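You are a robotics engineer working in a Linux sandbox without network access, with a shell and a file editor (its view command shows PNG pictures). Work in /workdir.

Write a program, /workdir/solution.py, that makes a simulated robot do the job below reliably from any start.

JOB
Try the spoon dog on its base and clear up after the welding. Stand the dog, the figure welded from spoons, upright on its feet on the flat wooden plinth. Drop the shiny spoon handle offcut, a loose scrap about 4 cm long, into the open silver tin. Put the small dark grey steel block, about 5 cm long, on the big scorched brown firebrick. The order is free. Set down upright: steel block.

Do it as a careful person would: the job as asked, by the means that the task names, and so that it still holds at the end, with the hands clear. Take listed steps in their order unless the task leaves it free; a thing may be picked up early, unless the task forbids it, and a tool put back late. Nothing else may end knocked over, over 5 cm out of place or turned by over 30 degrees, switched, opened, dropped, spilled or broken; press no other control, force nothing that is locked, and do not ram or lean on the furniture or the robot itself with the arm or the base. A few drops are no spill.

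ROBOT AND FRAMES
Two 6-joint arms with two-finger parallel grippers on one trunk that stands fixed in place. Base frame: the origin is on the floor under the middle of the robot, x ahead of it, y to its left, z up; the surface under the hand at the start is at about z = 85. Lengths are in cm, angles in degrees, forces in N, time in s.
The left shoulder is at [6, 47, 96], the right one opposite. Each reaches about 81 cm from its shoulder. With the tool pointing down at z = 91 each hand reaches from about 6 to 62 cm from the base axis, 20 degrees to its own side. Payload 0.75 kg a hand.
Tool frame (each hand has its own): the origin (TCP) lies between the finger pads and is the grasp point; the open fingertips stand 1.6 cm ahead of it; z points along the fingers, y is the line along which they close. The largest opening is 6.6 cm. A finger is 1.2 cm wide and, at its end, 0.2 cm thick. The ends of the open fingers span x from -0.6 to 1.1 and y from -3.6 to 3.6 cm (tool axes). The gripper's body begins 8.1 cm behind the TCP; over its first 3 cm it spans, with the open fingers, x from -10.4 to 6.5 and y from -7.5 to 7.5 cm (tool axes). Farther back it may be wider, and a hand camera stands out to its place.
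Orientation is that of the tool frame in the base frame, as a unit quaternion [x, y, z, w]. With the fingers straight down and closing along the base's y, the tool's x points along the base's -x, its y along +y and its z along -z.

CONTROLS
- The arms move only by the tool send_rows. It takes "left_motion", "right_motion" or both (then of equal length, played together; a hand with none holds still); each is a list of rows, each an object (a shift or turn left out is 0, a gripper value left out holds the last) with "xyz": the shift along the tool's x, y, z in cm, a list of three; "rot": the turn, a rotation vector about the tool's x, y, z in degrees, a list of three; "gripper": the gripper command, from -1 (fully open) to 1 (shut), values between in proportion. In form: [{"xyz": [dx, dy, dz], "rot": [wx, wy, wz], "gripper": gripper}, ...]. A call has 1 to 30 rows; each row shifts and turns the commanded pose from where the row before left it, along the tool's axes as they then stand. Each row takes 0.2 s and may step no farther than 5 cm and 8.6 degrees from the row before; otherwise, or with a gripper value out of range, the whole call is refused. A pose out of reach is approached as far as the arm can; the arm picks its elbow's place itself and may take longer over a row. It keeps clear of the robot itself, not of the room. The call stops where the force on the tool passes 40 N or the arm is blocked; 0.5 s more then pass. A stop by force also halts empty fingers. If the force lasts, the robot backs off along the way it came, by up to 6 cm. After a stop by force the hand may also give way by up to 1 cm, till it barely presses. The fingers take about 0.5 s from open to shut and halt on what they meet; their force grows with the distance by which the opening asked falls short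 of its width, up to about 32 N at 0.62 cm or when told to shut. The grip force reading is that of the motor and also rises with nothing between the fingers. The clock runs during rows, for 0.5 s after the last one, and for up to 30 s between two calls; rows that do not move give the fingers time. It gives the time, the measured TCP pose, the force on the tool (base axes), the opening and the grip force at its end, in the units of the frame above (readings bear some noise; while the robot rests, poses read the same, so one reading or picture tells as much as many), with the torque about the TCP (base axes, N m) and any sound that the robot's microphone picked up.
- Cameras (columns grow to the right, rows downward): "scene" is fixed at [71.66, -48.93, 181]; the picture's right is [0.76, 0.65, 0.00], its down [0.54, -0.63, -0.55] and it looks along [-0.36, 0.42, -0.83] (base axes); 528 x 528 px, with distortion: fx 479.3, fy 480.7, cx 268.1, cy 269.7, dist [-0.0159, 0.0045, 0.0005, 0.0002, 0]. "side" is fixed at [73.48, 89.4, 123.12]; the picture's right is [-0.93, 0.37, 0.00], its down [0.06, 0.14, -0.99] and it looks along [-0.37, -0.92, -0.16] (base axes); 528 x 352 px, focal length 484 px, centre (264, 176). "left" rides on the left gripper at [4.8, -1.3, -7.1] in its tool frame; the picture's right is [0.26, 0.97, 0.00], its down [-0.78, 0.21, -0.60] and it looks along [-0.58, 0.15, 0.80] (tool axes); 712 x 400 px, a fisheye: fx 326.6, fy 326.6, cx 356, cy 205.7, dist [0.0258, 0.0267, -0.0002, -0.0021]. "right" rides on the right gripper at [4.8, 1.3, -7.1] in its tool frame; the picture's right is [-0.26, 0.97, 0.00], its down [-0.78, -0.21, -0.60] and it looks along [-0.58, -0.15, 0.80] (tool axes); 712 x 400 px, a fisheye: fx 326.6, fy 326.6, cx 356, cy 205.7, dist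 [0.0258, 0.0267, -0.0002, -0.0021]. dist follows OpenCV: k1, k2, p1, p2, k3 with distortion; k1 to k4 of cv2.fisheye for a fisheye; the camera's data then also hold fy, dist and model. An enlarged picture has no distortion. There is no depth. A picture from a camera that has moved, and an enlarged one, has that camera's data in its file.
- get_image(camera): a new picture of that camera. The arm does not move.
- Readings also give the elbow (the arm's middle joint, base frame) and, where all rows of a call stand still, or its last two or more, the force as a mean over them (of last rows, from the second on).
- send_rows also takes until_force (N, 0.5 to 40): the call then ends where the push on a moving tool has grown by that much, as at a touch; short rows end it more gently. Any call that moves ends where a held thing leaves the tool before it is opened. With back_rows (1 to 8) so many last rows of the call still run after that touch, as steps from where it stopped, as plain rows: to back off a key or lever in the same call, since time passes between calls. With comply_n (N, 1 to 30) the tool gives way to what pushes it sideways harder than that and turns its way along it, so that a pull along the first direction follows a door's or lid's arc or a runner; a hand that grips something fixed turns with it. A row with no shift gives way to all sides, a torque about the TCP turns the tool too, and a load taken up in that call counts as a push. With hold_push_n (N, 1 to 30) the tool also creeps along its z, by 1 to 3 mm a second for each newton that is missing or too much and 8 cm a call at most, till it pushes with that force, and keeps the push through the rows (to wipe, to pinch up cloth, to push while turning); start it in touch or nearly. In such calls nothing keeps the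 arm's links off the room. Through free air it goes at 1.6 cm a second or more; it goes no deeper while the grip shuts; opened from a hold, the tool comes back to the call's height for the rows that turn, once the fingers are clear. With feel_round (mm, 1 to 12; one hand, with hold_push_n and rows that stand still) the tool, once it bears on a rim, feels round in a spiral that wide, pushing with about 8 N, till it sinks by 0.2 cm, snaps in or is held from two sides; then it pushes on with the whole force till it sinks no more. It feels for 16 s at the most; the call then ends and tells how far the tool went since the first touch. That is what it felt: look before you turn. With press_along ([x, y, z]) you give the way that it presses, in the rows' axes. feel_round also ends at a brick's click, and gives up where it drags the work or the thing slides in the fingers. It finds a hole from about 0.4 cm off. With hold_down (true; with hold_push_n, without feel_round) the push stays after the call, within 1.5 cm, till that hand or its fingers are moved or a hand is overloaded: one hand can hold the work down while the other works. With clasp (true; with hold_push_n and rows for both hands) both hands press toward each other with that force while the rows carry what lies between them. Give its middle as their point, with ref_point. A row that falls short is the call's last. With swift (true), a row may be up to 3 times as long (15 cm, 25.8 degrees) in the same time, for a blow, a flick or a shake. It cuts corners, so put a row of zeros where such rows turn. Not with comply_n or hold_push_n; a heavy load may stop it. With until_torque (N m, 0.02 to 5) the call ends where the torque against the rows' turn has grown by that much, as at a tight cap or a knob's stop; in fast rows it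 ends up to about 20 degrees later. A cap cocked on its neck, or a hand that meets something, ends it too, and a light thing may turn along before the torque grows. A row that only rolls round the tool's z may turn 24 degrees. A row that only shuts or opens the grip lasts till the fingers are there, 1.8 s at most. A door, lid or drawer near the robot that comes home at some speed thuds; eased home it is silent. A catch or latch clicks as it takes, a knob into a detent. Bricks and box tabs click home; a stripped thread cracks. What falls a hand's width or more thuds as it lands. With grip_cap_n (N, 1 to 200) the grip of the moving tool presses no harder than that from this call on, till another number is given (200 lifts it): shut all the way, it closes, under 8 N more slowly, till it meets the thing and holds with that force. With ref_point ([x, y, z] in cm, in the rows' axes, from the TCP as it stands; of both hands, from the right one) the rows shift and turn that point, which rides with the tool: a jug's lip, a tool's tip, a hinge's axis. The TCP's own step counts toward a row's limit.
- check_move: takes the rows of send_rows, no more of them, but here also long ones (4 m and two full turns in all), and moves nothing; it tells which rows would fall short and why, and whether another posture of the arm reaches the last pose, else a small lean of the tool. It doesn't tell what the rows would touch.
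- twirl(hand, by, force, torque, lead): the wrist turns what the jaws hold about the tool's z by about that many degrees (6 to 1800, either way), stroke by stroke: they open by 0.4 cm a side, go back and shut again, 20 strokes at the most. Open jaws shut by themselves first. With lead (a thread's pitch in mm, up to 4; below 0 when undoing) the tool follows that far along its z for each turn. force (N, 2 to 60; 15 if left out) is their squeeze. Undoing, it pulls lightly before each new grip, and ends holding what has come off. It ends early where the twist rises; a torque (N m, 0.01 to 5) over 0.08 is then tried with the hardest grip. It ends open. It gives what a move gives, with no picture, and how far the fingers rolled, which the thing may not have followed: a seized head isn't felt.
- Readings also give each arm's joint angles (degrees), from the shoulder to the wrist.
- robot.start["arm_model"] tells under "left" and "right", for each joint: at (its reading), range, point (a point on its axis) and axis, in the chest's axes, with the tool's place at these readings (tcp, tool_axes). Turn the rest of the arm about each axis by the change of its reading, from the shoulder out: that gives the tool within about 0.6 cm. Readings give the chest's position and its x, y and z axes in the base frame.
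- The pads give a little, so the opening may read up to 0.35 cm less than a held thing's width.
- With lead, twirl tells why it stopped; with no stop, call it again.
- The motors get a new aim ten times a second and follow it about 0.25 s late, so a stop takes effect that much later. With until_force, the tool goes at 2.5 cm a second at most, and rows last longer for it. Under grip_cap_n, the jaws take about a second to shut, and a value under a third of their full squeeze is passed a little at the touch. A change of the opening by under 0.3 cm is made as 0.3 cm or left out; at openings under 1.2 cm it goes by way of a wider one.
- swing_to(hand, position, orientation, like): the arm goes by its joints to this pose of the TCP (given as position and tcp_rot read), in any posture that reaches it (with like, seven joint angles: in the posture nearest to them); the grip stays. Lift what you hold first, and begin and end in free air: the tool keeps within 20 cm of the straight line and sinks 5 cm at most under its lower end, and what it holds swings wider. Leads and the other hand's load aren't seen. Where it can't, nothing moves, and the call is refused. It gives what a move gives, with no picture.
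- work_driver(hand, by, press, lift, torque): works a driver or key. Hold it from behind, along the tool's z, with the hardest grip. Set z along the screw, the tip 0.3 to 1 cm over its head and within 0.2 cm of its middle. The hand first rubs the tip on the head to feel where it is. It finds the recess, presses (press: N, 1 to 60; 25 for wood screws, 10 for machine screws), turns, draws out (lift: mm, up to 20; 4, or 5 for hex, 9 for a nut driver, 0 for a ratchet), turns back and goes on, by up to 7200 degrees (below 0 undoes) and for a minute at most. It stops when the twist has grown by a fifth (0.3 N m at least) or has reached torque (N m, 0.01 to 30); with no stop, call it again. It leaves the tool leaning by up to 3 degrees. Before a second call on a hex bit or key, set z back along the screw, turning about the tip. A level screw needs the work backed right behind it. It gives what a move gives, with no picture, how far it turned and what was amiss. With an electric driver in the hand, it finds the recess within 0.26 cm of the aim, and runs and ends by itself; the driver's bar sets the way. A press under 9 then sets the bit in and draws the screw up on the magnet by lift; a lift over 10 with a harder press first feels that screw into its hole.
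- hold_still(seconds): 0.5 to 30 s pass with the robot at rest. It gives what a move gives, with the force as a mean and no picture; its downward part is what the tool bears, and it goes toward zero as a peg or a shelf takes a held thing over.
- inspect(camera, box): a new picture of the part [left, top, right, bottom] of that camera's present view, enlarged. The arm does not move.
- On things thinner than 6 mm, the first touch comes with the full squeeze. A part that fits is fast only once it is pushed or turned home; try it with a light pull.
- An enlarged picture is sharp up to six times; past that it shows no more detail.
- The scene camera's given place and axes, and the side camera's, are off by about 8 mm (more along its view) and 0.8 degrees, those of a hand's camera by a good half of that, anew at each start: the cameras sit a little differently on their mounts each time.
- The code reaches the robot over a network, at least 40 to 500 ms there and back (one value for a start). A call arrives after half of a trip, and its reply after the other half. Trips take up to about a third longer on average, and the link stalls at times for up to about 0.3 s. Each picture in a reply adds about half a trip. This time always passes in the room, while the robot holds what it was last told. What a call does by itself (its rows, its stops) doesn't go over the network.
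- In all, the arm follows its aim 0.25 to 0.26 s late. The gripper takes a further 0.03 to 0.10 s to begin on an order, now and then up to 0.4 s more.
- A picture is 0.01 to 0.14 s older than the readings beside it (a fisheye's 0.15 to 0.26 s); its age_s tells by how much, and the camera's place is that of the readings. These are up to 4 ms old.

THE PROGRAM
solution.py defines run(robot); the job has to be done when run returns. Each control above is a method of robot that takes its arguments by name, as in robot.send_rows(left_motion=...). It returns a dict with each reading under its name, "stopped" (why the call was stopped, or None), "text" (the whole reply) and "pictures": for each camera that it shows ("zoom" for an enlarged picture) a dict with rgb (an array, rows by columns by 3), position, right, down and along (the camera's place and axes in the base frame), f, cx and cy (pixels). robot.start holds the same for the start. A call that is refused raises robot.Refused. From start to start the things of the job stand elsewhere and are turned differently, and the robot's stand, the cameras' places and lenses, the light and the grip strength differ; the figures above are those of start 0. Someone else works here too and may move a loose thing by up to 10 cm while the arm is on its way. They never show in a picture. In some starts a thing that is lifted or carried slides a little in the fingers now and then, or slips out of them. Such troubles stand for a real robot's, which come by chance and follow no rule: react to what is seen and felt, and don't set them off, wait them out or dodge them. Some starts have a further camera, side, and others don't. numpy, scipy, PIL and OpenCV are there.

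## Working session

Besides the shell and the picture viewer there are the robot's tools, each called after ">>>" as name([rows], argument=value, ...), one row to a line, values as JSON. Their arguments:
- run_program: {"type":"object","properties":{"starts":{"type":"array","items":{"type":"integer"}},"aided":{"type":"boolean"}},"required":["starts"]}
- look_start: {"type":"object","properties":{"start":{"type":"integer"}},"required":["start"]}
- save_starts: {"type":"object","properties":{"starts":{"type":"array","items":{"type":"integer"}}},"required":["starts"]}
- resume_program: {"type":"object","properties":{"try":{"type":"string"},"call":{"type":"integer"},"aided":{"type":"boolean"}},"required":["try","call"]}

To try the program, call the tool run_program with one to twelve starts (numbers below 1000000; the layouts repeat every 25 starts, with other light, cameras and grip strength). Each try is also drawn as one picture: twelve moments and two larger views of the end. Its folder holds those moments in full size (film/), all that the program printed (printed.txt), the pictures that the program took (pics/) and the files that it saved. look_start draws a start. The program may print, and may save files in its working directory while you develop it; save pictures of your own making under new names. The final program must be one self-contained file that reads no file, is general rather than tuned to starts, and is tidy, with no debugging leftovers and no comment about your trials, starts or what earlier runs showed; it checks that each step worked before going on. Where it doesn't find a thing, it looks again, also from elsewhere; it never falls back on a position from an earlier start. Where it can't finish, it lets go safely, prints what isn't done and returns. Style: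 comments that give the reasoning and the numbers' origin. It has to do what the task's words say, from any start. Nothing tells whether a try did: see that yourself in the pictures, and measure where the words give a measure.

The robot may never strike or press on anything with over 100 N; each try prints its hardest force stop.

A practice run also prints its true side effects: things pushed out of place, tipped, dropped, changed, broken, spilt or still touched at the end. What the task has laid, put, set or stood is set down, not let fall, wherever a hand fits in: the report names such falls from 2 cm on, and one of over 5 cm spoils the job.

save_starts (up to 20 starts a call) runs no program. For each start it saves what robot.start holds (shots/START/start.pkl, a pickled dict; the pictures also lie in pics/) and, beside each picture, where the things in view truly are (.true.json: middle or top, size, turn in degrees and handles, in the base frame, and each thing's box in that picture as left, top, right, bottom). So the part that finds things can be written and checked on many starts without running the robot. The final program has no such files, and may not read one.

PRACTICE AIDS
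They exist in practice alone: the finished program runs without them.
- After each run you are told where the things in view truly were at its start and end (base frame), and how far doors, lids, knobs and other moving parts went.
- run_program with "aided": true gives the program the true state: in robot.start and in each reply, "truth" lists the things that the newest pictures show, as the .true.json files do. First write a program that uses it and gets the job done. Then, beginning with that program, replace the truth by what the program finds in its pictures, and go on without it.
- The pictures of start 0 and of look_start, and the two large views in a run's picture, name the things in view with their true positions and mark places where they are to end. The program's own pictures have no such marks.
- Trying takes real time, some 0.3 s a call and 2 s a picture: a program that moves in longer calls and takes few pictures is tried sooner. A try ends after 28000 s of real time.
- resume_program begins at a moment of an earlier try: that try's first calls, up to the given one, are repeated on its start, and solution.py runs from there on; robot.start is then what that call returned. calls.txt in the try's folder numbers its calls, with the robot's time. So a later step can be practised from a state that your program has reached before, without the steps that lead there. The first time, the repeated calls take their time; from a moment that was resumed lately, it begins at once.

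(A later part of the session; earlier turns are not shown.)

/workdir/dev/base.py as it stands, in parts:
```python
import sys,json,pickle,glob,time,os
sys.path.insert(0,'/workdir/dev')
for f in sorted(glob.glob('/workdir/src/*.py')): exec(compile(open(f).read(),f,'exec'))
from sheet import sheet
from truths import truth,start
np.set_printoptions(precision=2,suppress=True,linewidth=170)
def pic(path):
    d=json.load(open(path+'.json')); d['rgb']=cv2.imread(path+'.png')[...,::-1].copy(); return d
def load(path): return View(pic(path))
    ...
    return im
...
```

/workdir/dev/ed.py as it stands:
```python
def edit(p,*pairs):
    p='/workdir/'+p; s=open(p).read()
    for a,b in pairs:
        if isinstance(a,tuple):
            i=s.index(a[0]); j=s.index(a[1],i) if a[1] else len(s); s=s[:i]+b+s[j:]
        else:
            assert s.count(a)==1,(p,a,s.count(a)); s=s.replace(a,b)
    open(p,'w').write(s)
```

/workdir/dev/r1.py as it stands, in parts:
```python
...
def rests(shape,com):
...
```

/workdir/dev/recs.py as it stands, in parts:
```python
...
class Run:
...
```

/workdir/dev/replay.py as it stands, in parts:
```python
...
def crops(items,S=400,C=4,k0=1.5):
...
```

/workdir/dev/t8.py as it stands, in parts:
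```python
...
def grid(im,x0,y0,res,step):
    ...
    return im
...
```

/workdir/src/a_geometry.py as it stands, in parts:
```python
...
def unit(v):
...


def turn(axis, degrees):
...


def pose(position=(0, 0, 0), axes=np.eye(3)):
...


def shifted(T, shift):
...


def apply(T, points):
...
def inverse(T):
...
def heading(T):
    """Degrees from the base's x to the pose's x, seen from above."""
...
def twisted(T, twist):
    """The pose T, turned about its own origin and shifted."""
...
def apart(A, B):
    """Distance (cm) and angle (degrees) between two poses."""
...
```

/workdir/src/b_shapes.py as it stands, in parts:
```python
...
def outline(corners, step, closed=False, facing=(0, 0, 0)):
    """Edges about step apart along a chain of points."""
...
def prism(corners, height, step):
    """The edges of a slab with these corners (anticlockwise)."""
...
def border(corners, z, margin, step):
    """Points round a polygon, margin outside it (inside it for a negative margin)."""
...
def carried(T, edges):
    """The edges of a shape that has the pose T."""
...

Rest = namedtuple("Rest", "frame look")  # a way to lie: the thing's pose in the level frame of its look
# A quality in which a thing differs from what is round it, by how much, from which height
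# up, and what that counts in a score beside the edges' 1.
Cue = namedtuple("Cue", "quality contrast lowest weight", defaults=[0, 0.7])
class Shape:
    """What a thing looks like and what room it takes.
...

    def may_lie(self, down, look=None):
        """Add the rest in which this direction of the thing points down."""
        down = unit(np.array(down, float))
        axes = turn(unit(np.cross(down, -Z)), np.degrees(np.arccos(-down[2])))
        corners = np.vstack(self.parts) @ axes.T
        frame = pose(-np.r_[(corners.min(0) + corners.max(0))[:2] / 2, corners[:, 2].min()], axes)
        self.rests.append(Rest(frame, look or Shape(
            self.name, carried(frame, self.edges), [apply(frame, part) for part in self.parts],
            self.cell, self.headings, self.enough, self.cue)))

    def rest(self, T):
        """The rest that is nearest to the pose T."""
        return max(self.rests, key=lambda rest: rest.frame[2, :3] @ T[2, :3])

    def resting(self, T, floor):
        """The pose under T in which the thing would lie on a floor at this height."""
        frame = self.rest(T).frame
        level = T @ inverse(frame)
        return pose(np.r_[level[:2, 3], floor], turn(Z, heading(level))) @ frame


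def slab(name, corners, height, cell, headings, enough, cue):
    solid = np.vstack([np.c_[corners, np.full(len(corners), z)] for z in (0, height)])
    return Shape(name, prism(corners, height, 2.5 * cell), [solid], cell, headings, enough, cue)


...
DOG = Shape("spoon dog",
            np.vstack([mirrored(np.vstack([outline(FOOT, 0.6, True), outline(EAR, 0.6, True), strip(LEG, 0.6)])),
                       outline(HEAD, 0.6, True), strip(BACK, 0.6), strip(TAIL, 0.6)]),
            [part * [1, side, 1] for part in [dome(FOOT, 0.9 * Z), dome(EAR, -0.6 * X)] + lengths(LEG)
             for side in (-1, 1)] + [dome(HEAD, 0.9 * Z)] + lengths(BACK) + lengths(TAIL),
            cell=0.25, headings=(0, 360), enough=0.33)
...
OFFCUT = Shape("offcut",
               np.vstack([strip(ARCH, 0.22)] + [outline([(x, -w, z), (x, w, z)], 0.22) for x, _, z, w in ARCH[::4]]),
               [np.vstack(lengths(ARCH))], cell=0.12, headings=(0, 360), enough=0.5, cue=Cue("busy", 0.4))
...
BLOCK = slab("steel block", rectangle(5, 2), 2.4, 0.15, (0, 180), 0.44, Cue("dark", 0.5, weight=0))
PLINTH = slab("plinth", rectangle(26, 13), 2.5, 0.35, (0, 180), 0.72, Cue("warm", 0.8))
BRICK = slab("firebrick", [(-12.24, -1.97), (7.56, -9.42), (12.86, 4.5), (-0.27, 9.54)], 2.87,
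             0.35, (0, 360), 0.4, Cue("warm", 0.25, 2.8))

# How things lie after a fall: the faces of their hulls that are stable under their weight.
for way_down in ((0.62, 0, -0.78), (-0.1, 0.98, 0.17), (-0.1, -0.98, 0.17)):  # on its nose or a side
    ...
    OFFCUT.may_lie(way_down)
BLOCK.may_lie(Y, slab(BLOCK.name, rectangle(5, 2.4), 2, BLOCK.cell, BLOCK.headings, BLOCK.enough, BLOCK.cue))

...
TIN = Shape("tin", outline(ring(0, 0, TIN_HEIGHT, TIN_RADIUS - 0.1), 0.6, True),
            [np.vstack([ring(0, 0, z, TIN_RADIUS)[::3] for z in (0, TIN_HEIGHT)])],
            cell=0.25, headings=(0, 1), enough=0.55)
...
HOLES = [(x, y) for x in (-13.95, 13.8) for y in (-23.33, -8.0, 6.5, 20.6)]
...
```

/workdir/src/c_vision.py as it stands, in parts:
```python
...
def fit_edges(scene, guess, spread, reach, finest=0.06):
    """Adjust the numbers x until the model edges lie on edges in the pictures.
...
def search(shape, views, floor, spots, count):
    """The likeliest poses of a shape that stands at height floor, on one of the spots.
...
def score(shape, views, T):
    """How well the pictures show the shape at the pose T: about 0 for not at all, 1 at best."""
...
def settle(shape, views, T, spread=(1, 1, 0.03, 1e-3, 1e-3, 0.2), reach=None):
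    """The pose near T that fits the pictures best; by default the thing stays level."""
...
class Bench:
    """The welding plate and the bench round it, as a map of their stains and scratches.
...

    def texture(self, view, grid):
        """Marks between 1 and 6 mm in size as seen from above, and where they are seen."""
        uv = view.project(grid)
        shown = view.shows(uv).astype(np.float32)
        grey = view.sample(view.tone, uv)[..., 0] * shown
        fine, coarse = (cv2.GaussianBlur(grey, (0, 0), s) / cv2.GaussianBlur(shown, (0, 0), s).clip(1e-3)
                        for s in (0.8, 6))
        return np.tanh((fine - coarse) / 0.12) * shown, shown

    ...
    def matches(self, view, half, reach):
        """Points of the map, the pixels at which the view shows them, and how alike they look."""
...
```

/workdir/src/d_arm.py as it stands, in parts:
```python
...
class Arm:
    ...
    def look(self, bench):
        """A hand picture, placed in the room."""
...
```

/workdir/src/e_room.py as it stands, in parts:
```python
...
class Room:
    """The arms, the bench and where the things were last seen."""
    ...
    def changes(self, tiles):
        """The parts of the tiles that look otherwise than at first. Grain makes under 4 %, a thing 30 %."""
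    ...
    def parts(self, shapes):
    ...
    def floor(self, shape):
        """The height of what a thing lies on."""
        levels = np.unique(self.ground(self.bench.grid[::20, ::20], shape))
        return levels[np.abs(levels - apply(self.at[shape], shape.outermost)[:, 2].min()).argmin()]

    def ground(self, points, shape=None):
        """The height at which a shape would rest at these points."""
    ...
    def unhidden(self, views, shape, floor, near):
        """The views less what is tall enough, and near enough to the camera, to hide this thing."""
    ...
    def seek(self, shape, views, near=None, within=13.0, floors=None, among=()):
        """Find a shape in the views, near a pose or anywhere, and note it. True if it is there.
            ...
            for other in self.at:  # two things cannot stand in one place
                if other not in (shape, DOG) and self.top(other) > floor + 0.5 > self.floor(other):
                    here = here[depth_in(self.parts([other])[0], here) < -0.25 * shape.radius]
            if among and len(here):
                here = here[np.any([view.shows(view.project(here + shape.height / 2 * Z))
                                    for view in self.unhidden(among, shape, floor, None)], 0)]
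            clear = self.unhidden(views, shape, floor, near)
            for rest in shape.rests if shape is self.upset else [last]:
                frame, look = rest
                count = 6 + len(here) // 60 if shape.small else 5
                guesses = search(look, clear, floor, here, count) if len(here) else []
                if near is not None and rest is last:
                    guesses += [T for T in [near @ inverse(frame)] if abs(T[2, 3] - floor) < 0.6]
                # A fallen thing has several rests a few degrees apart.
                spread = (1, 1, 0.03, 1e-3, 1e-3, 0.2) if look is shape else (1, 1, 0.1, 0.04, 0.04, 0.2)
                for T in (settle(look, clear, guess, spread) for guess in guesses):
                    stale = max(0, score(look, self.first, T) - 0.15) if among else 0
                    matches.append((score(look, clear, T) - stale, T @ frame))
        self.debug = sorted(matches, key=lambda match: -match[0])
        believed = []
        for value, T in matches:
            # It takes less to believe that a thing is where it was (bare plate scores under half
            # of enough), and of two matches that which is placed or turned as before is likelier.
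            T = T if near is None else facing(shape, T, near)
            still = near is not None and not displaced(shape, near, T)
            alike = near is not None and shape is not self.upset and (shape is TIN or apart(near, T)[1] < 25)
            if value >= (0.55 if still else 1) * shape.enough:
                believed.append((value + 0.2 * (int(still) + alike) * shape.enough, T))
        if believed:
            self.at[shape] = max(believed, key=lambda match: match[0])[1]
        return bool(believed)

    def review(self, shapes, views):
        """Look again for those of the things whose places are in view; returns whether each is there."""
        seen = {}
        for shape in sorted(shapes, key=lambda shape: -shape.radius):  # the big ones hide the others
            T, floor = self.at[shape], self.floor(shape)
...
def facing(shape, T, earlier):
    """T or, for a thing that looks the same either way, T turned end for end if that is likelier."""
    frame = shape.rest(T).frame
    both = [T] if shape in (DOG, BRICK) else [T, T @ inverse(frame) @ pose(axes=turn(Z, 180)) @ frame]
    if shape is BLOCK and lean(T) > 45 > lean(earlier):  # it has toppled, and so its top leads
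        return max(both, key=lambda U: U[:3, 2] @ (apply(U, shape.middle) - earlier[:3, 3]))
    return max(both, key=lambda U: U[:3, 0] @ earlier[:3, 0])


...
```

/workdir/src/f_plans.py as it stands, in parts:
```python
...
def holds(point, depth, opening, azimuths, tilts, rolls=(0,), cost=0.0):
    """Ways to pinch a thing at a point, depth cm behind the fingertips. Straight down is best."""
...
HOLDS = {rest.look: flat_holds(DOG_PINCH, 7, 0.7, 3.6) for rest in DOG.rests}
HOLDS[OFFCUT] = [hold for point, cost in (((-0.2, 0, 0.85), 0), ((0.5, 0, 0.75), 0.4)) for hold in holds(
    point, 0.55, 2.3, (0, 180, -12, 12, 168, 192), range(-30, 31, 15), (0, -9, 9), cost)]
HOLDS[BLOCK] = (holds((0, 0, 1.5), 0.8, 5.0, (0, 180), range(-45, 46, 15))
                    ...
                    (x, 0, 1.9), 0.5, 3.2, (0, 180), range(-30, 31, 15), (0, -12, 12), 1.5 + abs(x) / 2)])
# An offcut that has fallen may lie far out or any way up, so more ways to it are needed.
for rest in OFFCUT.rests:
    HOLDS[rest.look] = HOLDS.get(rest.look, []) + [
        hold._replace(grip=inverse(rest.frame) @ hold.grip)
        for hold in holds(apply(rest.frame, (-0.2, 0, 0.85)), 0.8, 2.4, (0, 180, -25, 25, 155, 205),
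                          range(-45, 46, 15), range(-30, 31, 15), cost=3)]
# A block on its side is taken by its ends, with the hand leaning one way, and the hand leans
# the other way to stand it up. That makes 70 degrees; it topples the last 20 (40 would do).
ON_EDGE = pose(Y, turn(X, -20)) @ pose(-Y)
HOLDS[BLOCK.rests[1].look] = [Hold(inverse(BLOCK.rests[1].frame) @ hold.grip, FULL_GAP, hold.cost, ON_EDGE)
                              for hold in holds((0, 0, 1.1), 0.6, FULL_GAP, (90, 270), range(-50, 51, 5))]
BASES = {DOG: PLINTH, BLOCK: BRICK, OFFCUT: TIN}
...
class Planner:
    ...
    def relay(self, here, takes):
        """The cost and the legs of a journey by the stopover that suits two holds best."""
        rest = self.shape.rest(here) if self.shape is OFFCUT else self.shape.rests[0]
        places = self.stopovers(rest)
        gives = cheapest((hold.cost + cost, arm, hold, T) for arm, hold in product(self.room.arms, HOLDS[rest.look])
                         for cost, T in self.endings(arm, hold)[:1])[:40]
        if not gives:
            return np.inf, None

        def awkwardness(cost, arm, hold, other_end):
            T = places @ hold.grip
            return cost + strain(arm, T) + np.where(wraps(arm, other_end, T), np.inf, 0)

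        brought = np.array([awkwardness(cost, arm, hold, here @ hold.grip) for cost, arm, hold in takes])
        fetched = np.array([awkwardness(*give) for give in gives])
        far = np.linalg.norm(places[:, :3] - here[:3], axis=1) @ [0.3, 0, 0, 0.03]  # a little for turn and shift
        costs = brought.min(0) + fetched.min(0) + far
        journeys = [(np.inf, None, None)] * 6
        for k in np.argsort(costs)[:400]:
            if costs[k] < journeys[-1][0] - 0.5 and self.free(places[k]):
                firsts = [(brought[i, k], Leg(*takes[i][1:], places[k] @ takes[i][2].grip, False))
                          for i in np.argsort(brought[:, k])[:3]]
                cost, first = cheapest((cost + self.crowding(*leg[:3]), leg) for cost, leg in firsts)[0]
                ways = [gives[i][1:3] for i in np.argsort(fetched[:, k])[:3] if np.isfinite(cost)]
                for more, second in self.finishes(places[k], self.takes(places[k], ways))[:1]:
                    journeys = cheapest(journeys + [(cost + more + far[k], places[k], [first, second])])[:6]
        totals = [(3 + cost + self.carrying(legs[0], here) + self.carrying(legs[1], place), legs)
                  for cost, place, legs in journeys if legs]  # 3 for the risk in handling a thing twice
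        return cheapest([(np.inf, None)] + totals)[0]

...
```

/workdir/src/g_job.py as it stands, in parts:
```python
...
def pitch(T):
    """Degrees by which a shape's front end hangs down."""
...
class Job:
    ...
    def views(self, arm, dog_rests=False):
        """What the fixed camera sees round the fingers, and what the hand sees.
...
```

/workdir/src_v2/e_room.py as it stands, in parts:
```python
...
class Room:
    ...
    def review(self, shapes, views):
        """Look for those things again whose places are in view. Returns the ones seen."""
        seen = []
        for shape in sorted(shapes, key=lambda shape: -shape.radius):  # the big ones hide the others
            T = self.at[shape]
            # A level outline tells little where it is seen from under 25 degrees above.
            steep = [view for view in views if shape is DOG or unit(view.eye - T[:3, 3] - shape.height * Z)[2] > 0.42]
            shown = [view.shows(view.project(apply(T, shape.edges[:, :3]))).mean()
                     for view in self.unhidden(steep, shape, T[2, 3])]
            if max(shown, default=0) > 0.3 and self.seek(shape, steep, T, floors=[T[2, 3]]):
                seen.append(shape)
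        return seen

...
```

View /workdir/view/a.png

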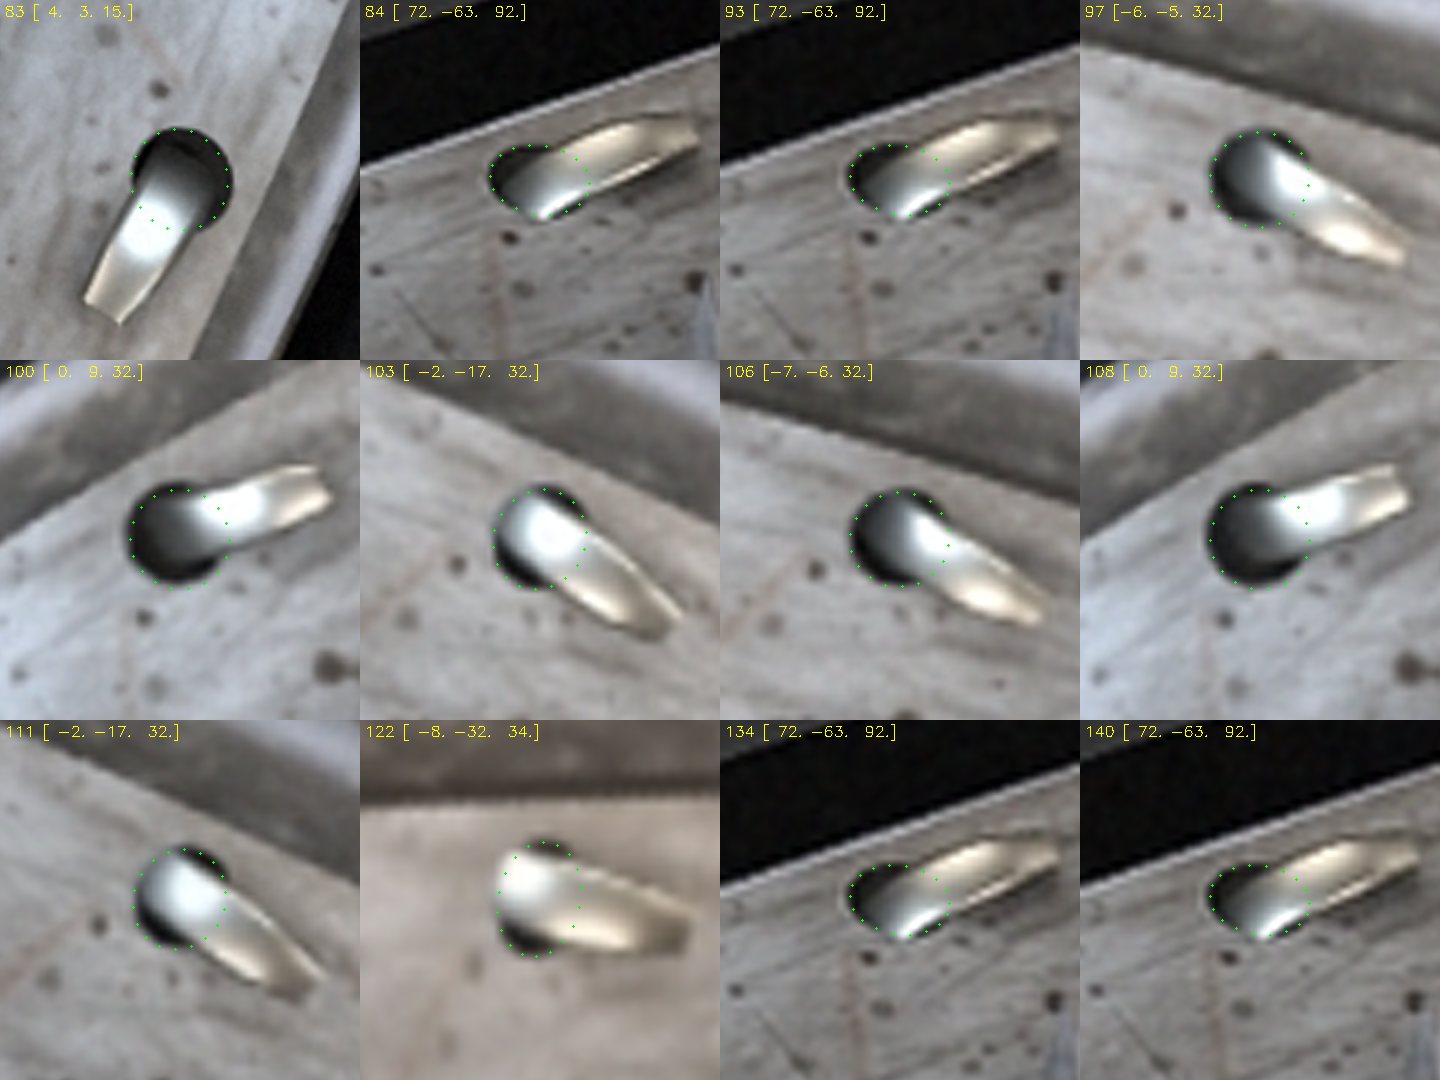

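```bash
cd /workdir/dev && cat > q25.py <<'E'
from replay import *
at,plate,V,first=pickle.load(open('/tmp/v1004.pkl','rb'))
hole=apply(plate,(-13.95,20.6,0)); V=[v for v in V if v.n in(83,84,97,100,103)]
res=[]
for hd in(100,-80):
  for p in (15,25,35,45):
   for d in (0,.4,.8):
    sg=1 if hd==100 else -1
    T=pose(hole+turn(Z,100)@X*d+(0,0,-.7),turn(Z,hd)@turn(Y,-sg*p))
    for reach in(.5,.25):
        E=OFFCUT.edges[apply(T,OFFCUT.edges[:,:3])[:,2]>86.6]
        x=fit_edges(lambda x:[(v,carried(twisted(T,x),E)) for v in V],np.zeros(6),(1,1,1,.2,.2,.2),reach,.03); T=twisted(T,x)
    sh=Shape('o',E,OFFCUT.parts,.12,(0,360),.5); sh.small=False
    res.append((score(sh,V,T),T,sh))
res.sort(key=lambda r:-r[0])
for s,T,_ in res[:8]: print(round(s,2),T[:3,3]-hole,round(heading(T)),'pitch',round(pitch(T)),'roll',round(np.degrees(np.arcsin(T[2,1]))),apply(T,[(x,0,z) for x,_,z,_ in ARCH])[:,2]-87)
crops([(v,OFFCUT,res[0][1],v.n) for v in V],S=320,C=5,k0=.9)
E
python3 q25.py
```

```text
0.58 [ 0.12  0.75 -0.85] 83 pitch -29 roll -1 [-1.86 -0.89 -0.12  0.22  0.33]
0.58 [ 0.14  0.73 -0.82] 84 pitch -27 roll -2 [-1.79 -0.83 -0.07  0.25  0.33]
0.56 [-0.18  0.4  -1.22] 75 pitch -43 roll 8 [-2.68 -1.63 -0.72 -0.06  0.34]
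0.54 [-0.2   0.31 -1.23] 74 pitch -42 roll 9 [-2.66 -1.61 -0.71 -0.07  0.31]
0.53 [-0.2   0.28 -1.23] 75 pitch -41 roll 9 [-2.63 -1.59 -0.69 -0.07  0.3 ]
0.5 [ 0.19  0.82 -0.77] 87 pitch -21 roll -3 [-1.52 -0.62  0.04  0.22  0.16]
0.48 [ 0.18  0.42 -0.92] -93 pitch 22 roll 5 [-0.09  0.17  0.1  -0.66 -1.51]
0.48 [-0.11  0.88 -1.08] 73 pitch -55 roll 9 [-2.85 -1.78 -0.78  0.11  0.75]
```

View /workdir/view/a.png

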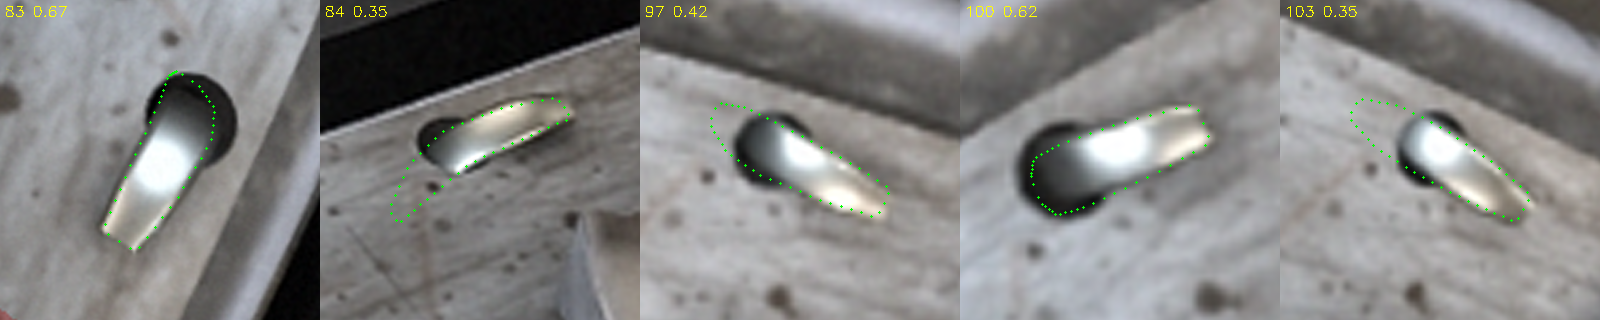

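```bash
cd /workdir/dev && python3 - <<'E'
from ed import edit
edit('src/b_shapes.py',
('''Rest = namedtuple("Rest", "frame look")  # a way to lie: the thing's pose in the level frame of its look
''','''# A way to lie: the thing's pose in the level frame of its look. Hooked, it hangs in a bolt hole.
Rest = namedtuple("Rest", "frame look hooked", defaults=[False])
'''),
('''    def rest(self, T):
        """The rest that is nearest to the pose T."""
        return max(self.rests, key=lambda rest: rest.frame[2, :3] @ T[2, :3])
''','''    def rest(self, T, flat=False):
        """The rest that is nearest to the pose T; with flat, of those that need no hole."""
        return max(self.rests, key=lambda rest: rest.frame[2, :3] @ T[2, :3] - 2 * (flat and rest.hooked))
'''),
('''        frame = self.rest(T).frame
        level = T @ inverse(frame)
''','''        frame = self.rest(T, flat=True).frame
        level = T @ inverse(frame)
'''),
('''    return Shape(name, prism(corners, height, 2.5 * cell), [solid], cell, headings, enough, cue)
''','''    shape = Shape(name, prism(corners, height, 2.5 * cell), [solid], cell, headings, enough, cue)
    shape.body = np.vstack([shape.body, border(corners, height, 0, 0.3)])  # so close that no finger's edge fits between
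    return shape
'''),
('''             0.35, (0, 360), 0.4, Cue("warm", 0.25, 2.8))
''','''             0.35, (0, 360), 0.4, Cue("warm", 0.25, 2.8))
BRICK.body = np.vstack([BRICK.body, outline([(-0.51, 9.79, 2.87), (-12.48, -1.72, 2.87)], 0.3)[:, :3]])  # 3.5 mm of jags
'''),
('''BLOCK.may_lie(Y, slab(''','''for end in (-1, 1):  # or with one end down a hole: it then tips by 28 degrees, and only the other half shows
    hanging = pose((-0.3 * end, 0, -0.83), turn(Y, -28 * end))
    shown, corners = carried(hanging, OFFCUT.edges), apply(hanging, OFFCUT.parts[0])
    OFFCUT.rests.append(Rest(hanging, Shape(
        OFFCUT.name, shown[shown[:, 2] > -0.4], [np.maximum(corners[corners[:, 2] > -0.4], (-9, -9, 0))],
        OFFCUT.cell, OFFCUT.headings, OFFCUT.enough, OFFCUT.cue), hooked=True))
BLOCK.may_lie(Y, slab('''))
edit('src/e_room.py',
('''        return levels[np.abs(levels - apply(self.at[shape], shape.outermost)[:, 2].min()).argmin()]
''','''        T = self.at[shape]
        return levels[np.abs(levels - (T @ inverse(shape.rest(T).frame))[2, 3]).argmin()]
'''),
('''                frame, look = rest
                count = 6 + len(here) // 60 if shape.small else 5
                guesses = search(look, clear, floor, here, count) if len(here) else []
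''','''                frame, look, hooked = rest
                places = here[self.bench.by_hole(here)] if hooked else here
                count = 6 + len(places) // 60 if shape.small else 5
                guesses = search(look, clear, floor, places, count) if len(places) else []
'''),
('''        if believed:
            self.at[shape] = max(believed, key=lambda match: match[0])[1]
        return bool(believed)
''','''        if believed:
            T = max(believed, key=lambda match: match[0])[1]
            # Half hidden, a slab's outline can slide a centimetre onto the wrong edges for a gain of under 0.1.
            kept = near is not None and shape in (BRICK, PLINTH) and (
                score(shape, clear, near) > score(shape, clear, T) - 0.1)
            self.at[shape] = near if kept else T
        return bool(believed)
'''),
('''    frame = shape.rest(T).frame
    both = [T] if shape in (DOG, BRICK) else''','''    frame, _, hooked = shape.rest(T)
    both = [T] if shape in (DOG, BRICK) or hooked else'''))
edit('src/c_vision.py',
('''    def texture(self, view, grid):''','''    def by_hole(self, points):
        """Which of the points lie on the plate within 1 cm of a bolt hole's rim."""
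        holes = apply(self.plate, np.c_[HOLES, np.zeros(len(HOLES))])
        return np.linalg.norm(points[:, None] - holes, axis=-1).min(1) < 1.8

    def texture(self, view, grid):'''))
edit('src/f_plans.py',
('''    point, 0.55, 2.3, (0, 180, -12, 12, 168, 192), range(-30, 31, 15), (0, -9, 9), cost)]''',
'''    point, 0.55, 2.2, (0, 180, -12, 12, 168, 192), range(-30, 31, 15), (0, -9, 9, -15, 15), cost)]'''),
(('''# An offcut that has fallen may lie''','''# A block on its side is'''),
'''# An offcut that has fallen may lie far out or any way up, so more ways to it are needed.
# Hooked, it is only 3 mm over the plate, so there the fingertips go down till they touch.
for rest in OFFCUT.rests:
    if rest.hooked:
        more = [hold._replace(grip=shifted(hold.grip, -0.2 * Z))
                for hold in holds((0, 0, 0), 0, 2.2, (0, 180, -12, 12, 168, 192), range(-30, 31, 10))]
    else:
        more = holds(apply(rest.frame, (-0.2, 0, 0.85)), 0.8, 2.4, (0, 180, -25, 25, 155, 205),
                     range(-45, 46, 15), range(-30, 31, 15), cost=3)
    HOLDS[rest.look] = HOLDS.get(rest.look, []) + [hold._replace(grip=inverse(rest.frame) @ hold.grip) for hold in more]
'''),
('''        rest = self.shape.rest(here) if self.shape is OFFCUT''','''        rest = self.shape.rest(here, flat=True) if self.shape is OFFCUT'''))
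E
cat > q26.py <<'E'
from replay import *
for r in OFFCUT.rests[3:]: print(r.look.footprint.min(0),r.look.footprint.max(0),r.look.height,len(r.look.edges))
at,plate,V,first=pickle.load(open('/tmp/v1004.pkl','rb'))
SH={s.name:s for s in (DOG,BLOCK,OFFCUT,PLINTH,BRICK,TIN)}
room=Room.__new__(Room); room.bench=Bench(plate); room.first=first; room.at={SH[k]:T for k,T in at.items()}
del room.at[BLOCK],room.at[DOG]
last=room.at[OFFCUT]; by={v.n:v for v in V}; tiles=[by[n] for n in range(89,95)]; ch=room.changes(tiles); items=[]
for ns in((),(97,),(100,),(103,)):
    room.upset=OFFCUT; room.at[OFFCUT]=last; t=time.time(); views=tiles+[by[n] for n in ns]
    r=room.seek(OFFCUT,views,last,30,among=ch); print(ns,r,round(time.time()-t),[(round(s,2),tuple(T[:3,3].round(1).tolist()),round(pitch(T))) for s,T in room.debug[:4]])
    items.append((views[-1] if ns else by[93],OFFCUT,room.debug[0][1],ns))
room.upset=None; print(room.floor(OFFCUT),room.review([OFFCUT],[by[84],by[83]]),room.debug[0][0],room.at[OFFCUT][:3,3],pitch(room.at[OFFCUT]))
items.append((by[83],OFFCUT,room.at[OFFCUT],83))
crops(items,S=320,C=5,k0=.9)
E
python3 q26.py
```

```text
[-1.61 -0.57] [0.5  0.57] 0.36305844290855005 30
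[-1.03 -0.57] [1.46 0.57] 0.3324798004221562 29
() True 7 [(np.float64(0.54), (32.1, 6.1, 87.9), 13), (np.float64(0.49), (32.0, 6.2, 87.0), 0), (np.float64(0.47), (24.7, 32.7, 86.2), 28), (np.float64(0.45), (44.6, 32.9, 90.3), 0)]
(97,) False 9 [(np.float64(0.47), (25.7, 32.7, 86.1), 28), (np.float64(0.42), (44.1, 33.2, 90.2), 0), (np.float64(0.42), (44.8, 32.7, 90.2), 0), (np.float64(0.41), (43.8, 33.8, 90.2), -1)]
(100,) True 9 [(np.float64(0.54), (32.1, 6.1, 87.9), 13), (np.float64(0.49), (32.0, 6.2, 87.0), 0), (np.float64(0.43), (25.7, 32.5, 86.1), 28), (np.float64(0.42), (25.7, 33.1, 86.2), -27)]
(103,) False 9 [(np.float64(0.45), (44.6, 32.9, 90.3), 0), (np.float64(0.42), (42.5, 37.3, 90.3), 0), (np.float64(0.41), (44.4, 33.0, 90.3), 0), (np.float64(0.41), (43.3, 36.3, 90.3), 0)]
87.0 {<base.Shape object at 0x7fc0b882f9d0>: False} 0.37368602448245186 [31.33 36.14 87.02] 0.00033671790977353444
```

View /workdir/view/a.png

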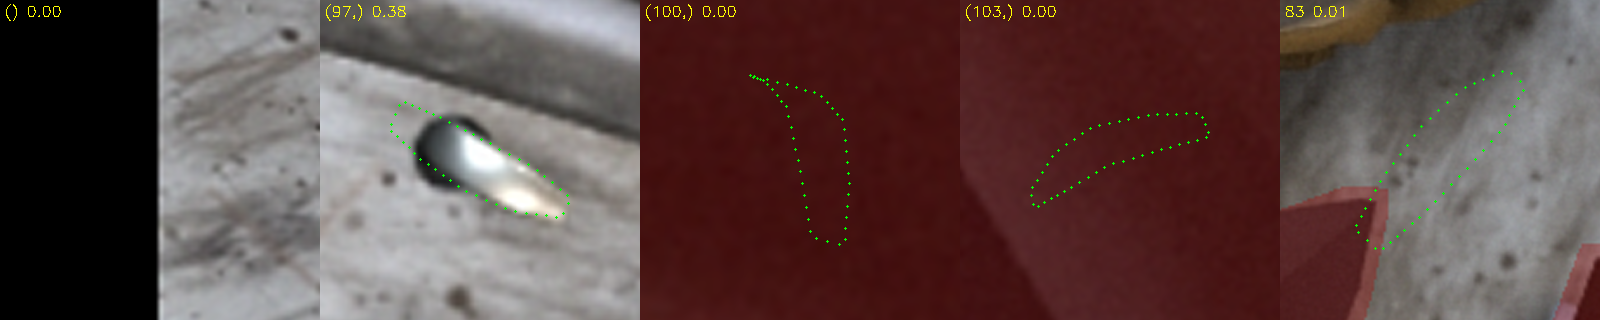

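```bash
cd /workdir/dev && python3 - <<'E'
from ed import edit
edit('src/b_shapes.py',
(('''    def may_lie(self''','''    def rest(self'''),
'''    def may_lie(self, down, look=None, sunk=0.0):
        """Add the rest in which this direction of the thing points down, sunk so deep into a hole."""
        down = unit(np.array(down, float))
        axes = turn(unit(np.cross(down, -Z)), np.degrees(np.arccos(-down[2])))
        corners = np.vstack(self.parts) @ axes.T
        level = corners[:, 2].min() + sunk

        def shown(points):  # one sees some 4 mm down into a hole
            return points[(points[:, :3] @ axes.T)[:, 2] > level - 0.4]

        corners = shown(np.vstack(self.parts)) @ axes.T
        frame = pose(-np.r_[(corners.min(0) + corners.max(0))[:2] / 2, level], axes)
        parts = [apply(frame, shown(part)).clip((-np.inf, -np.inf, 0)) for part in self.parts]
        self.rests.append(Rest(frame, look or Shape(self.name, carried(frame, shown(self.edges)), parts,
                                                    self.cell, self.headings, self.enough, self.cue), sunk > 0))

'''),
(('''for end in (-1, 1):  # or with one''','''BLOCK.may_lie(Y, slab('''),
'''for way_down in ((0.47, 0, -0.88), (-0.47, 0, -0.88)):  # or hooked by its crown, with one end down a hole
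    OFFCUT.may_lie(way_down, sunk=1.8)
'''))
E
sed -i 's/^del room.at\[BLOCK\],room.at\[DOG\]/by={v.n:v for v in V}; tiles=[by[n] for n in range(89,95)]; print(room.seek(DOG,tiles,floors=[room.top(PLINTH)]),room.seek(BLOCK,tiles,floors=[room.top(BRICK)]))/' q26.py
cat >> q26.py <<'E'
T=room.at[OFFCUT]; r=OFFCUT.rest(T); U=T@inverse(r.frame)
print([(v.n,round(score(r.look,[v],U),2)) for v in V if v.n<112 and score(r.look,[v],U)],score(r.look,first,U))
E
python3 q26.py
```

```text
[-1.06 -0.57] [1.06 0.57] 0.20752323594308664 28
[-1.24 -0.57] [1.24 0.57] 0.36629679324955 29Traceback (most recent call last):
  File "/workdir/dev/q26.py", line 6, in <module>
    by={v.n:v for v in V}; tiles=[by[n] for n in range(89,95)]; print(room.seek(DOG,tiles,floors=[room.top(PLINTH)]),room.seek(BLOCK,tiles,floors=[room.top(BRICK)]))
                                                                      ~~~~~~~~~^^^^^^^^^^^^^^^^^^^^^^^^^^^^^^^^^^^^^
  File "/workdir/src/e_room.py", line 131, in seek
    for rest in shape.rests if shape is self.upset else [last]:
                                        ^^^^^^^^^^
AttributeError: 'Room' object has no attribute 'upset'
```

```bash
cd /workdir/dev && sed -i 's/room.first=first;/room.first=first; room.upset=None;/' q26.py && python3 q26.py | sed 's/np.float64//g'
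```

```text
[-1.06 -0.57] [1.06 0.57] 0.20752323594308664 28
[-1.24 -0.57] [1.24 0.57] 0.36629679324955 29
True True
() False 8 [((0.45), (25.2, 31.8, 86.2), -28), ((0.44), (24.9, 32.2, 86.2), -28), ((0.42), (26.3, 32.4, 87.0), 0), ((0.4), (42.5, 20.9, 87.9), 15)]
(97,) False 11 [((0.4), (42.5, 20.9, 87.9), 15), ((0.37), (25.5, 31.8, 86.2), -29), ((0.34), (33.0, 33.8, 90.3), 1), ((0.33), (25.2, 32.2, 86.0), 29)]
(100,) False 12 [((0.41), (25.7, 33.1, 86.2), -28), ((0.4), (25.7, 33.3, 86.0), 28), ((0.4), (42.5, 20.9, 87.9), 15), ((0.35), (25.1, 16.9, 87.3), 0)]
(103,) False 10 [((0.36), (42.4, 20.7, 87.9), 16), ((0.35), (25.7, 32.8, 86.2), -27), ((0.35), (24.6, 32.3, 86.0), 28), ((0.34), (26.3, 32.5, 87.0), 0)]
87.0 {<base.Shape object at 0x7fddf16579d0>: False} 0.37368602448245186 [31.33 36.14 87.02] 0.00033671790977353444
[(83, (0.01)), (84, (0.01)), (93, (0.01)), (97, (0.01)), (100, (0.06)), (103, (-0.01)), (106, (0.01)), (108, (0.06)), (111, (0.0))] 0.506645739744691
```

```bash
cd /workdir/dev && cat > q27.py <<'E'
from replay import *
at,plate,V,first=pickle.load(open('/tmp/v1004.pkl','rb'))
hole=apply(plate,(-13.95,20.6,0)); by={v.n:v for v in V}
T=pose(hole+(.13,.74,-.83),turn(Z,83.5)@turn(Y,-28)); r=OFFCUT.rest(T); U=T@inverse(r.frame); print(U[:3,3]-hole,heading(U))
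for vs in [[by[n]] for n in(83,84,93,97,100,103)]+[first]:
    L=copy.copy(r.look); a=score(L,vs,U); L.small=False; b=score(L,vs,U); L.cue=None; c=score(L,vs,U); print(getattr(vs[0],'n',0),round(a,2),'no beyond',round(b,2),'edges',round(c,2))
for ns in((93,),(93,97),(93,100),(93,103),(84,83)):
  vs=[by[n] for n in ns]; res=[]
  for r in OFFCUT.rests[3:]:
    for h in range(0,360,15):
        sg=np.sign(r.frame[2,0]); G=pose(hole,turn(Z,h))@pose((1.1*sg,0,0))
        G=settle(r.look,vs,G,(.25,.25,.05,.02,.02,.1)); res.append((round(score(r.look,vs,G),2),round(score(r.look,first,G),2),int(sg),round(heading(G)),(G[:3,3]-hole).round(1).tolist()))
  print(ns,sorted(res)[::-1][:4])
E
python3 q27.py | sed 's/np.float64//g'
```

```text
[ 0.19  1.25 -0.03] 83.5
83 0.69 no beyond 0.69 edges 0.71
84 0.48 no beyond 0.5 edges 0.66
93 0.47 no beyond 0.51 edges 0.61
97 0.52 no beyond 0.54 edges 0.5
100 0.57 no beyond 0.57 edges 0.54
103 0.43 no beyond 0.45 edges 0.43
3 -0.08 no beyond -0.04 edges 0.13
(93,) [((0.46), (-0.06), 1, 79, [0.2, 1.2, 0.0]), ((0.4), (-0.11), 1, 87, [0.2, 1.1, -0.0]), ((0.36), (0.28), -1, 136, [0.4, -0.6, 0.0]), ((0.36), (-0.06), 1, 60, [0.5, 1.1, 0.0])]
(93, 97) [((0.52), (-0.07), 1, 79, [0.2, 1.3, -0.0]), ((0.5), (-0.06), 1, 85, [0.2, 1.3, 0.0]), ((0.4), (-0.06), -1, -92, [0.1, 1.2, 0.0]), ((0.32), (-0.06), 1, 58, [0.5, 1.1, 0.0])]
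(93, 100) [((0.5), (-0.1), 1, 82, [0.2, 1.2, -0.0]), ((0.49), (-0.09), 1, 86, [0.1, 1.2, -0.0]), ((0.44), (-0.05), -1, -92, [0.1, 1.3, -0.0]), ((0.32), (0.25), -1, 28, [-0.7, -0.4, -0.0])]
(93, 103) [((0.48), (-0.09), 1, 79, [0.2, 1.3, -0.0]), ((0.43), (-0.07), 1, 85, [0.2, 1.3, -0.0]), ((0.36), (-0.04), -1, -92, [0.1, 1.3, 0.0]), ((0.31), (0.18), -1, 117, [0.4, -0.6, -0.0])]
(84, 83) [((0.56), (-0.05), 1, 85, [0.2, 1.2, 0.0]), ((0.56), (-0.09), 1, 81, [0.2, 1.3, -0.0]), ((0.46), (-0.04), -1, -99, [0.2, 1.4, 0.0]), ((0.44), (-0.04), -1, -93, [0.1, 1.4, 0.0])]
```

```bash
cd /workdir/dev && python3 - <<'E'
from ed import edit
edit('src/c_vision.py',
(('''    def by_hole(self''','''    def texture(self'''),
'''    def hooks(self, spots, rest):
        """Poses of a hooked rest all round those holes that lie among the spots."""
        holes = apply(self.plate, np.c_[HOLES, np.zeros(len(HOLES))])
        out = pose(1.2 * np.sign(rest.frame[2, 0]) * X)  # from the hole to the middle of what shows
        return [pose(hole, turn(Z, angle)) @ out for hole in holes for angle in range(0, 360, 15)
                if (np.linalg.norm(spots - hole, axis=1) < 1.5).any()]

'''))
edit('src/e_room.py',
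(('''                places = here[self.bench.by_hole''','''        self.debug = sorted(matches, key=lambda match: -match[0])
        believed'''),
'''                if hooked:
                    guesses = self.bench.hooks(here, rest)
                else:
                    count = 6 + len(here) // 60 if shape.small else 5
                    guesses = search(look, clear, floor, here, count) if len(here) else []
                    if near is not None and rest is last:
                        guesses += [T for T in [near @ inverse(frame)] if abs(T[2, 3] - floor) < 0.6]
                # A fallen thing has several rests a few degrees apart. A hole leaves little play,
                # and so few poses to choose from that a score of 0.1 less will do.
                play = 0.25 if hooked else 1
                spread = (1, 1, 0.03, 1e-3, 1e-3, 0.2) if look is shape else (play, play, 0.1, 0.04, 0.04, 0.2)
                for T in (settle(look, clear, guess, spread) for guess in guesses):
                    stale = max(0, score(look, self.first, T) - 0.15) if among else 0
                    matches.append((score(look, clear, T) - stale + 0.1 * hooked, T @ frame))
'''))
E
python3 q26.py | sed 's/np.float64//g'; cat q17.py; cat exp11.py
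```

```text
[-1.06 -0.57] [1.06 0.57] 0.20752323594308664 28
[-1.24 -0.57] [1.24 0.57] 0.36629679324955 29
True True
() True 14 [((0.56), (25.8, 32.7, 86.2), -28), ((0.55), (25.7, 32.7, 86.2), -28), ((0.47), (25.9, 32.6, 86.2), -28), ((0.46), (25.7, 32.3, 86.0), 28)]
(97,) True 17 [((0.63), (25.7, 32.7, 86.2), -28), ((0.62), (25.7, 32.7, 86.2), -28), ((0.51), (25.7, 32.3, 86.0), 28), ((0.42), (25.5, 32.2, 86.0), 28)]
(100,) True 16 [((0.63), (25.7, 32.6, 86.2), -28), ((0.62), (25.7, 32.6, 86.2), -28), ((0.55), (25.7, 32.4, 86.0), 28), ((0.54), (25.7, 32.4, 86.0), 28)]
(103,) True 17 [((0.6), (25.7, 32.8, 86.2), -29), ((0.57), (25.7, 32.8, 86.2), -28), ((0.46), (25.7, 32.4, 86.0), 28), ((0.43), (25.6, 32.3, 86.0), 28)]
87.0 {<base.Shape object at 0x7f9246e179d0>: True} 0.6845741738504442 [25.74 32.67 86.2 ] -28.485140511118612
[(83, (0.7)), (84, (0.47)), (93, (0.47)), (97, (0.53)), (100, (0.55)), (103, (0.44)), (106, (0.56)), (108, (0.59)), (111, (0.46))] -0.08110650899118725
# false alarms of a search for the offcut round the tin in the last tiles
from recs import *
for d in sorted(glob.glob('../runs/02[5679]_start*')+glob.glob('../runs/03[0-9]_start*')):
    run=Run(os.path.basename(d)); seeks=[r for r in run.rec if r[0]=='seek']
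    first=[v for v in run.views(seeks[0][2]) if v.kind=='zoom']; run.cache={}
    last=[r for r in seeks if len(r[2])==len(first) and all(p[1]=='zoom' for p in r[2])][-1]
    room=run.room(last[5]); room.first=first; room.upset=OFFCUT; had=room.at.pop(OFFCUT,None)
    tiles=run.views(last[2]); t0=time.time()
    ok=room.seek(OFFCUT,tiles,room.at[TIN],18,among=room.changes(tiles))
    print(os.path.basename(d)[9:],'ALARM' if ok else '',round(float(room.debug[0][0]),2) if room.debug else '-','(out)' if had is not None else '',end='| ',flush=True)


# ---- dev: let the small things fall once on their way
_travel=Room.travel; DROPPED={DOG}
def travel(self,arm,B,held=None,grip=None):
    if held and held not in DROPPED:
        DROPPED.add(held); self.park(o for o in self.arms if o is not arm)
        rng=np.random.default_rng(int(abs(arm.tool[0,3])*1e4))
        _,way=self.route(arm,arm.tool,B,arm.gap,held,grip); k=max(2,int(len(way)*rng.uniform(.1,.7)))
        if held is BLOCK and rng.uniform()<.6:
            k=3; O=way[k]@inverse(grip); O=shifted(O,1.5*Z)
            way[k-1]=max((O@pose(1.2*Z)@pose(axes=turn(X,a))@pose(-1.2*Z)@grip for a in(-50,50)),key=lambda T:min(arm.slack(T),10)+self.clearance(arm,T,5,self.obstacles(held)).min())
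            way[k-2]=shifted(O@grip,0*Z)
        arm.follow(way[:k],1.5); arm.open_to(FULL_GAP if held is not OFFCUT else 2.5)
        if held is BLOCK: arm.follow([shifted(arm.tool,3*Z)],3)
        arm.shut(); L('SABOTAGE',held.name,k,len(way),arm.tool[:3,3],arm.gap); return False
    return _travel(self,arm,B,held,grip)
Room.travel=travel
```

View /workdir/view/a.png

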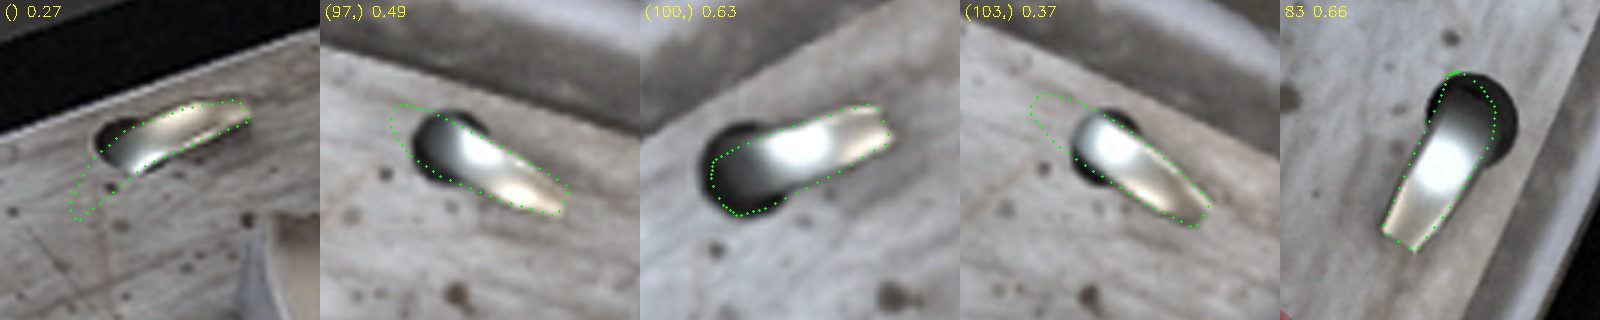

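```bash
cd /workdir/dev && cat > q28.py <<'E'
# best false 'hooked' score at empty holes, in survey views and in the offcut's first close views
from recs import *
for d in sorted(glob.glob('../runs/03[013]_start*')):
    run=Run(os.path.basename(d)); seeks=[r for r in run.rec if r[0]=='seek' and r[1]=='offcut']; out=[]
    for r in seeks[:1]+seeks[-3:-2]:
        room=run.room(r[5]); views=room.unhidden(run.views(r[2]),OFFCUT,87,None); spots=room.bench.grid[5::10,5::10].reshape(-1,3); spots=spots[(np.hypot(*(spots-r[5]['offcut'][:3,3])[:,:2].T)<22)&(room.ground(spots,OFFCUT)==87)]
        out.append(max(score(rest.look,views,settle(rest.look,views,g,(.25,.25,.1,.04,.04,.2))) for rest in OFFCUT.rests[3:] for g in room.bench.hooks(spots,rest)))
    print(os.path.basename(d)[9:],np.round(out,2),end=' | ',flush=True)
E
timeout 550 python3 q28.py; grep -n "" ../runs/032_start1004/calls.txt | sed -n 62,80p | cut -d: -f2 | tr '\n' ';'
```

```text
202 [0.5  0.32] | 203 [0.3  0.41] | 204 [0.32 0.31] | 206 [0.33 0.39] | 209 [0.33 0.32] | 210 [0.35 0.33] | 211 [0.36 0.33] | 214 [0.32 0.41] | 210 [0.35 0.39] | 211 [0.31 0.53] | 215 [0.3  0.31] | 217 [0.34 0.31] | 218 [0.3  0.33] | 219 [0.44 0.47] | 221 [0.35 0.33] | 222 [0.33 0.38] | 1004 [0.36 0.41] | 1009 [0.26 0.45] | 62 141.0 s get_image;63 141.3 s inspect;64 149.0 s send_rows;65 156.4 s send_rows;66 160.4 s send_rows;67 160.5 s get_image;68 160.9 s inspect;69 163.5 s send_rows;70 166.3 s send_rows;71 172.3 s send_rows;72 172.4 s inspect;73 172.6 s inspect;74 172.7 s inspect;75 172.9 s inspect;76 173.0 s inspect;77 173.2 s inspect;78 187.1 s send_rows;79 187.2 s get_image;80 206.0 s send_rows;
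```

```bash
cd /workdir/dev && cat > q29.py <<'E'
from recs import *
def variants(rest):
    L=rest.look; out=[]
    for z,cue in((-.4,0),(-.1,0),(-.1,.3),(-.1,.7)):
        M=copy.copy(L); M.edges=L.edges[L.edges[:,2]>z]; M.cue=L.cue._replace(weight=cue); out.append(M)
    return out
VAR=[variants(r) for r in OFFCUT.rests[3:]]; print([[len(m.edges) for m in v] for v in VAR])
def best(bench,views,spots):
    b=np.zeros(4)
    for rest,vs in zip(OFFCUT.rests[3:],VAR):
        for g in bench.hooks(spots,rest):
            T=settle(vs[0],views,g,(.2,.2,.05,.02,.02,.1)); b=np.maximum(b,[score(m,views,T) for m in vs])
    return b
at,plate,V,first=pickle.load(open('/tmp/v1004.pkl','rb')); hole=apply(plate,(-13.95,20.6,0)); by={v.n:v for v in V}
for ns in((93,),(93,97),(93,100),(93,103),(84,83)): print('true',ns,best(Bench(plate),[by[n] for n in ns],hole[None]))
A=[]
for d in sorted(glob.glob('../runs/03[013]_start*')):
    run=Run(os.path.basename(d)); seeks=[r for r in run.rec if r[0]=='seek' and r[1]=='offcut']
    for r in seeks[:1]+seeks[-3:-2]:
        room=run.room(r[5]); views=room.unhidden(run.views(r[2]),OFFCUT,87,None); spots=room.bench.grid[5::10,5::10].reshape(-1,3); spots=spots[(np.hypot(*(spots-r[5]['offcut'][:3,3])[:,:2].T)<22)&(room.ground(spots,OFFCUT)==87)]
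        A.append(best(room.bench,views,spots))
print(np.sort(A,0)[::-1][:8].T, np.median(A,0))
E
timeout 570 python3 q29.py
```

```text
(no output)
```

```bash
cd /workdir/dev && ls q29.py && sed -i "s#03\[013\]_start\*#03[13]_start*#" q29.py && timeout 560 python3 -u q29.py
```

```text
q29.py
[[28, 24, 24, 24], [29, 27, 27, 27]]
true (93,) [0.57 0.56 0.52 0.48]
true (93, 97) [0.57 0.58 0.55 0.52]
true (93, 100) [0.57 0.58 0.54 0.52]
true (93, 103) [0.54 0.54 0.5  0.47]
true (84, 83) [0.66 0.67 0.62 0.57]
[[0.39 0.36 0.35 0.34 0.34 0.33 0.31 0.3 ]
 [0.45 0.43 0.4  0.38 0.35 0.34 0.33 0.32]
 [0.47 0.43 0.39 0.36 0.35 0.34 0.33 0.33]
 [0.51 0.45 0.41 0.4  0.37 0.37 0.36 0.36]] [0.29 0.3  0.3  0.34]
```

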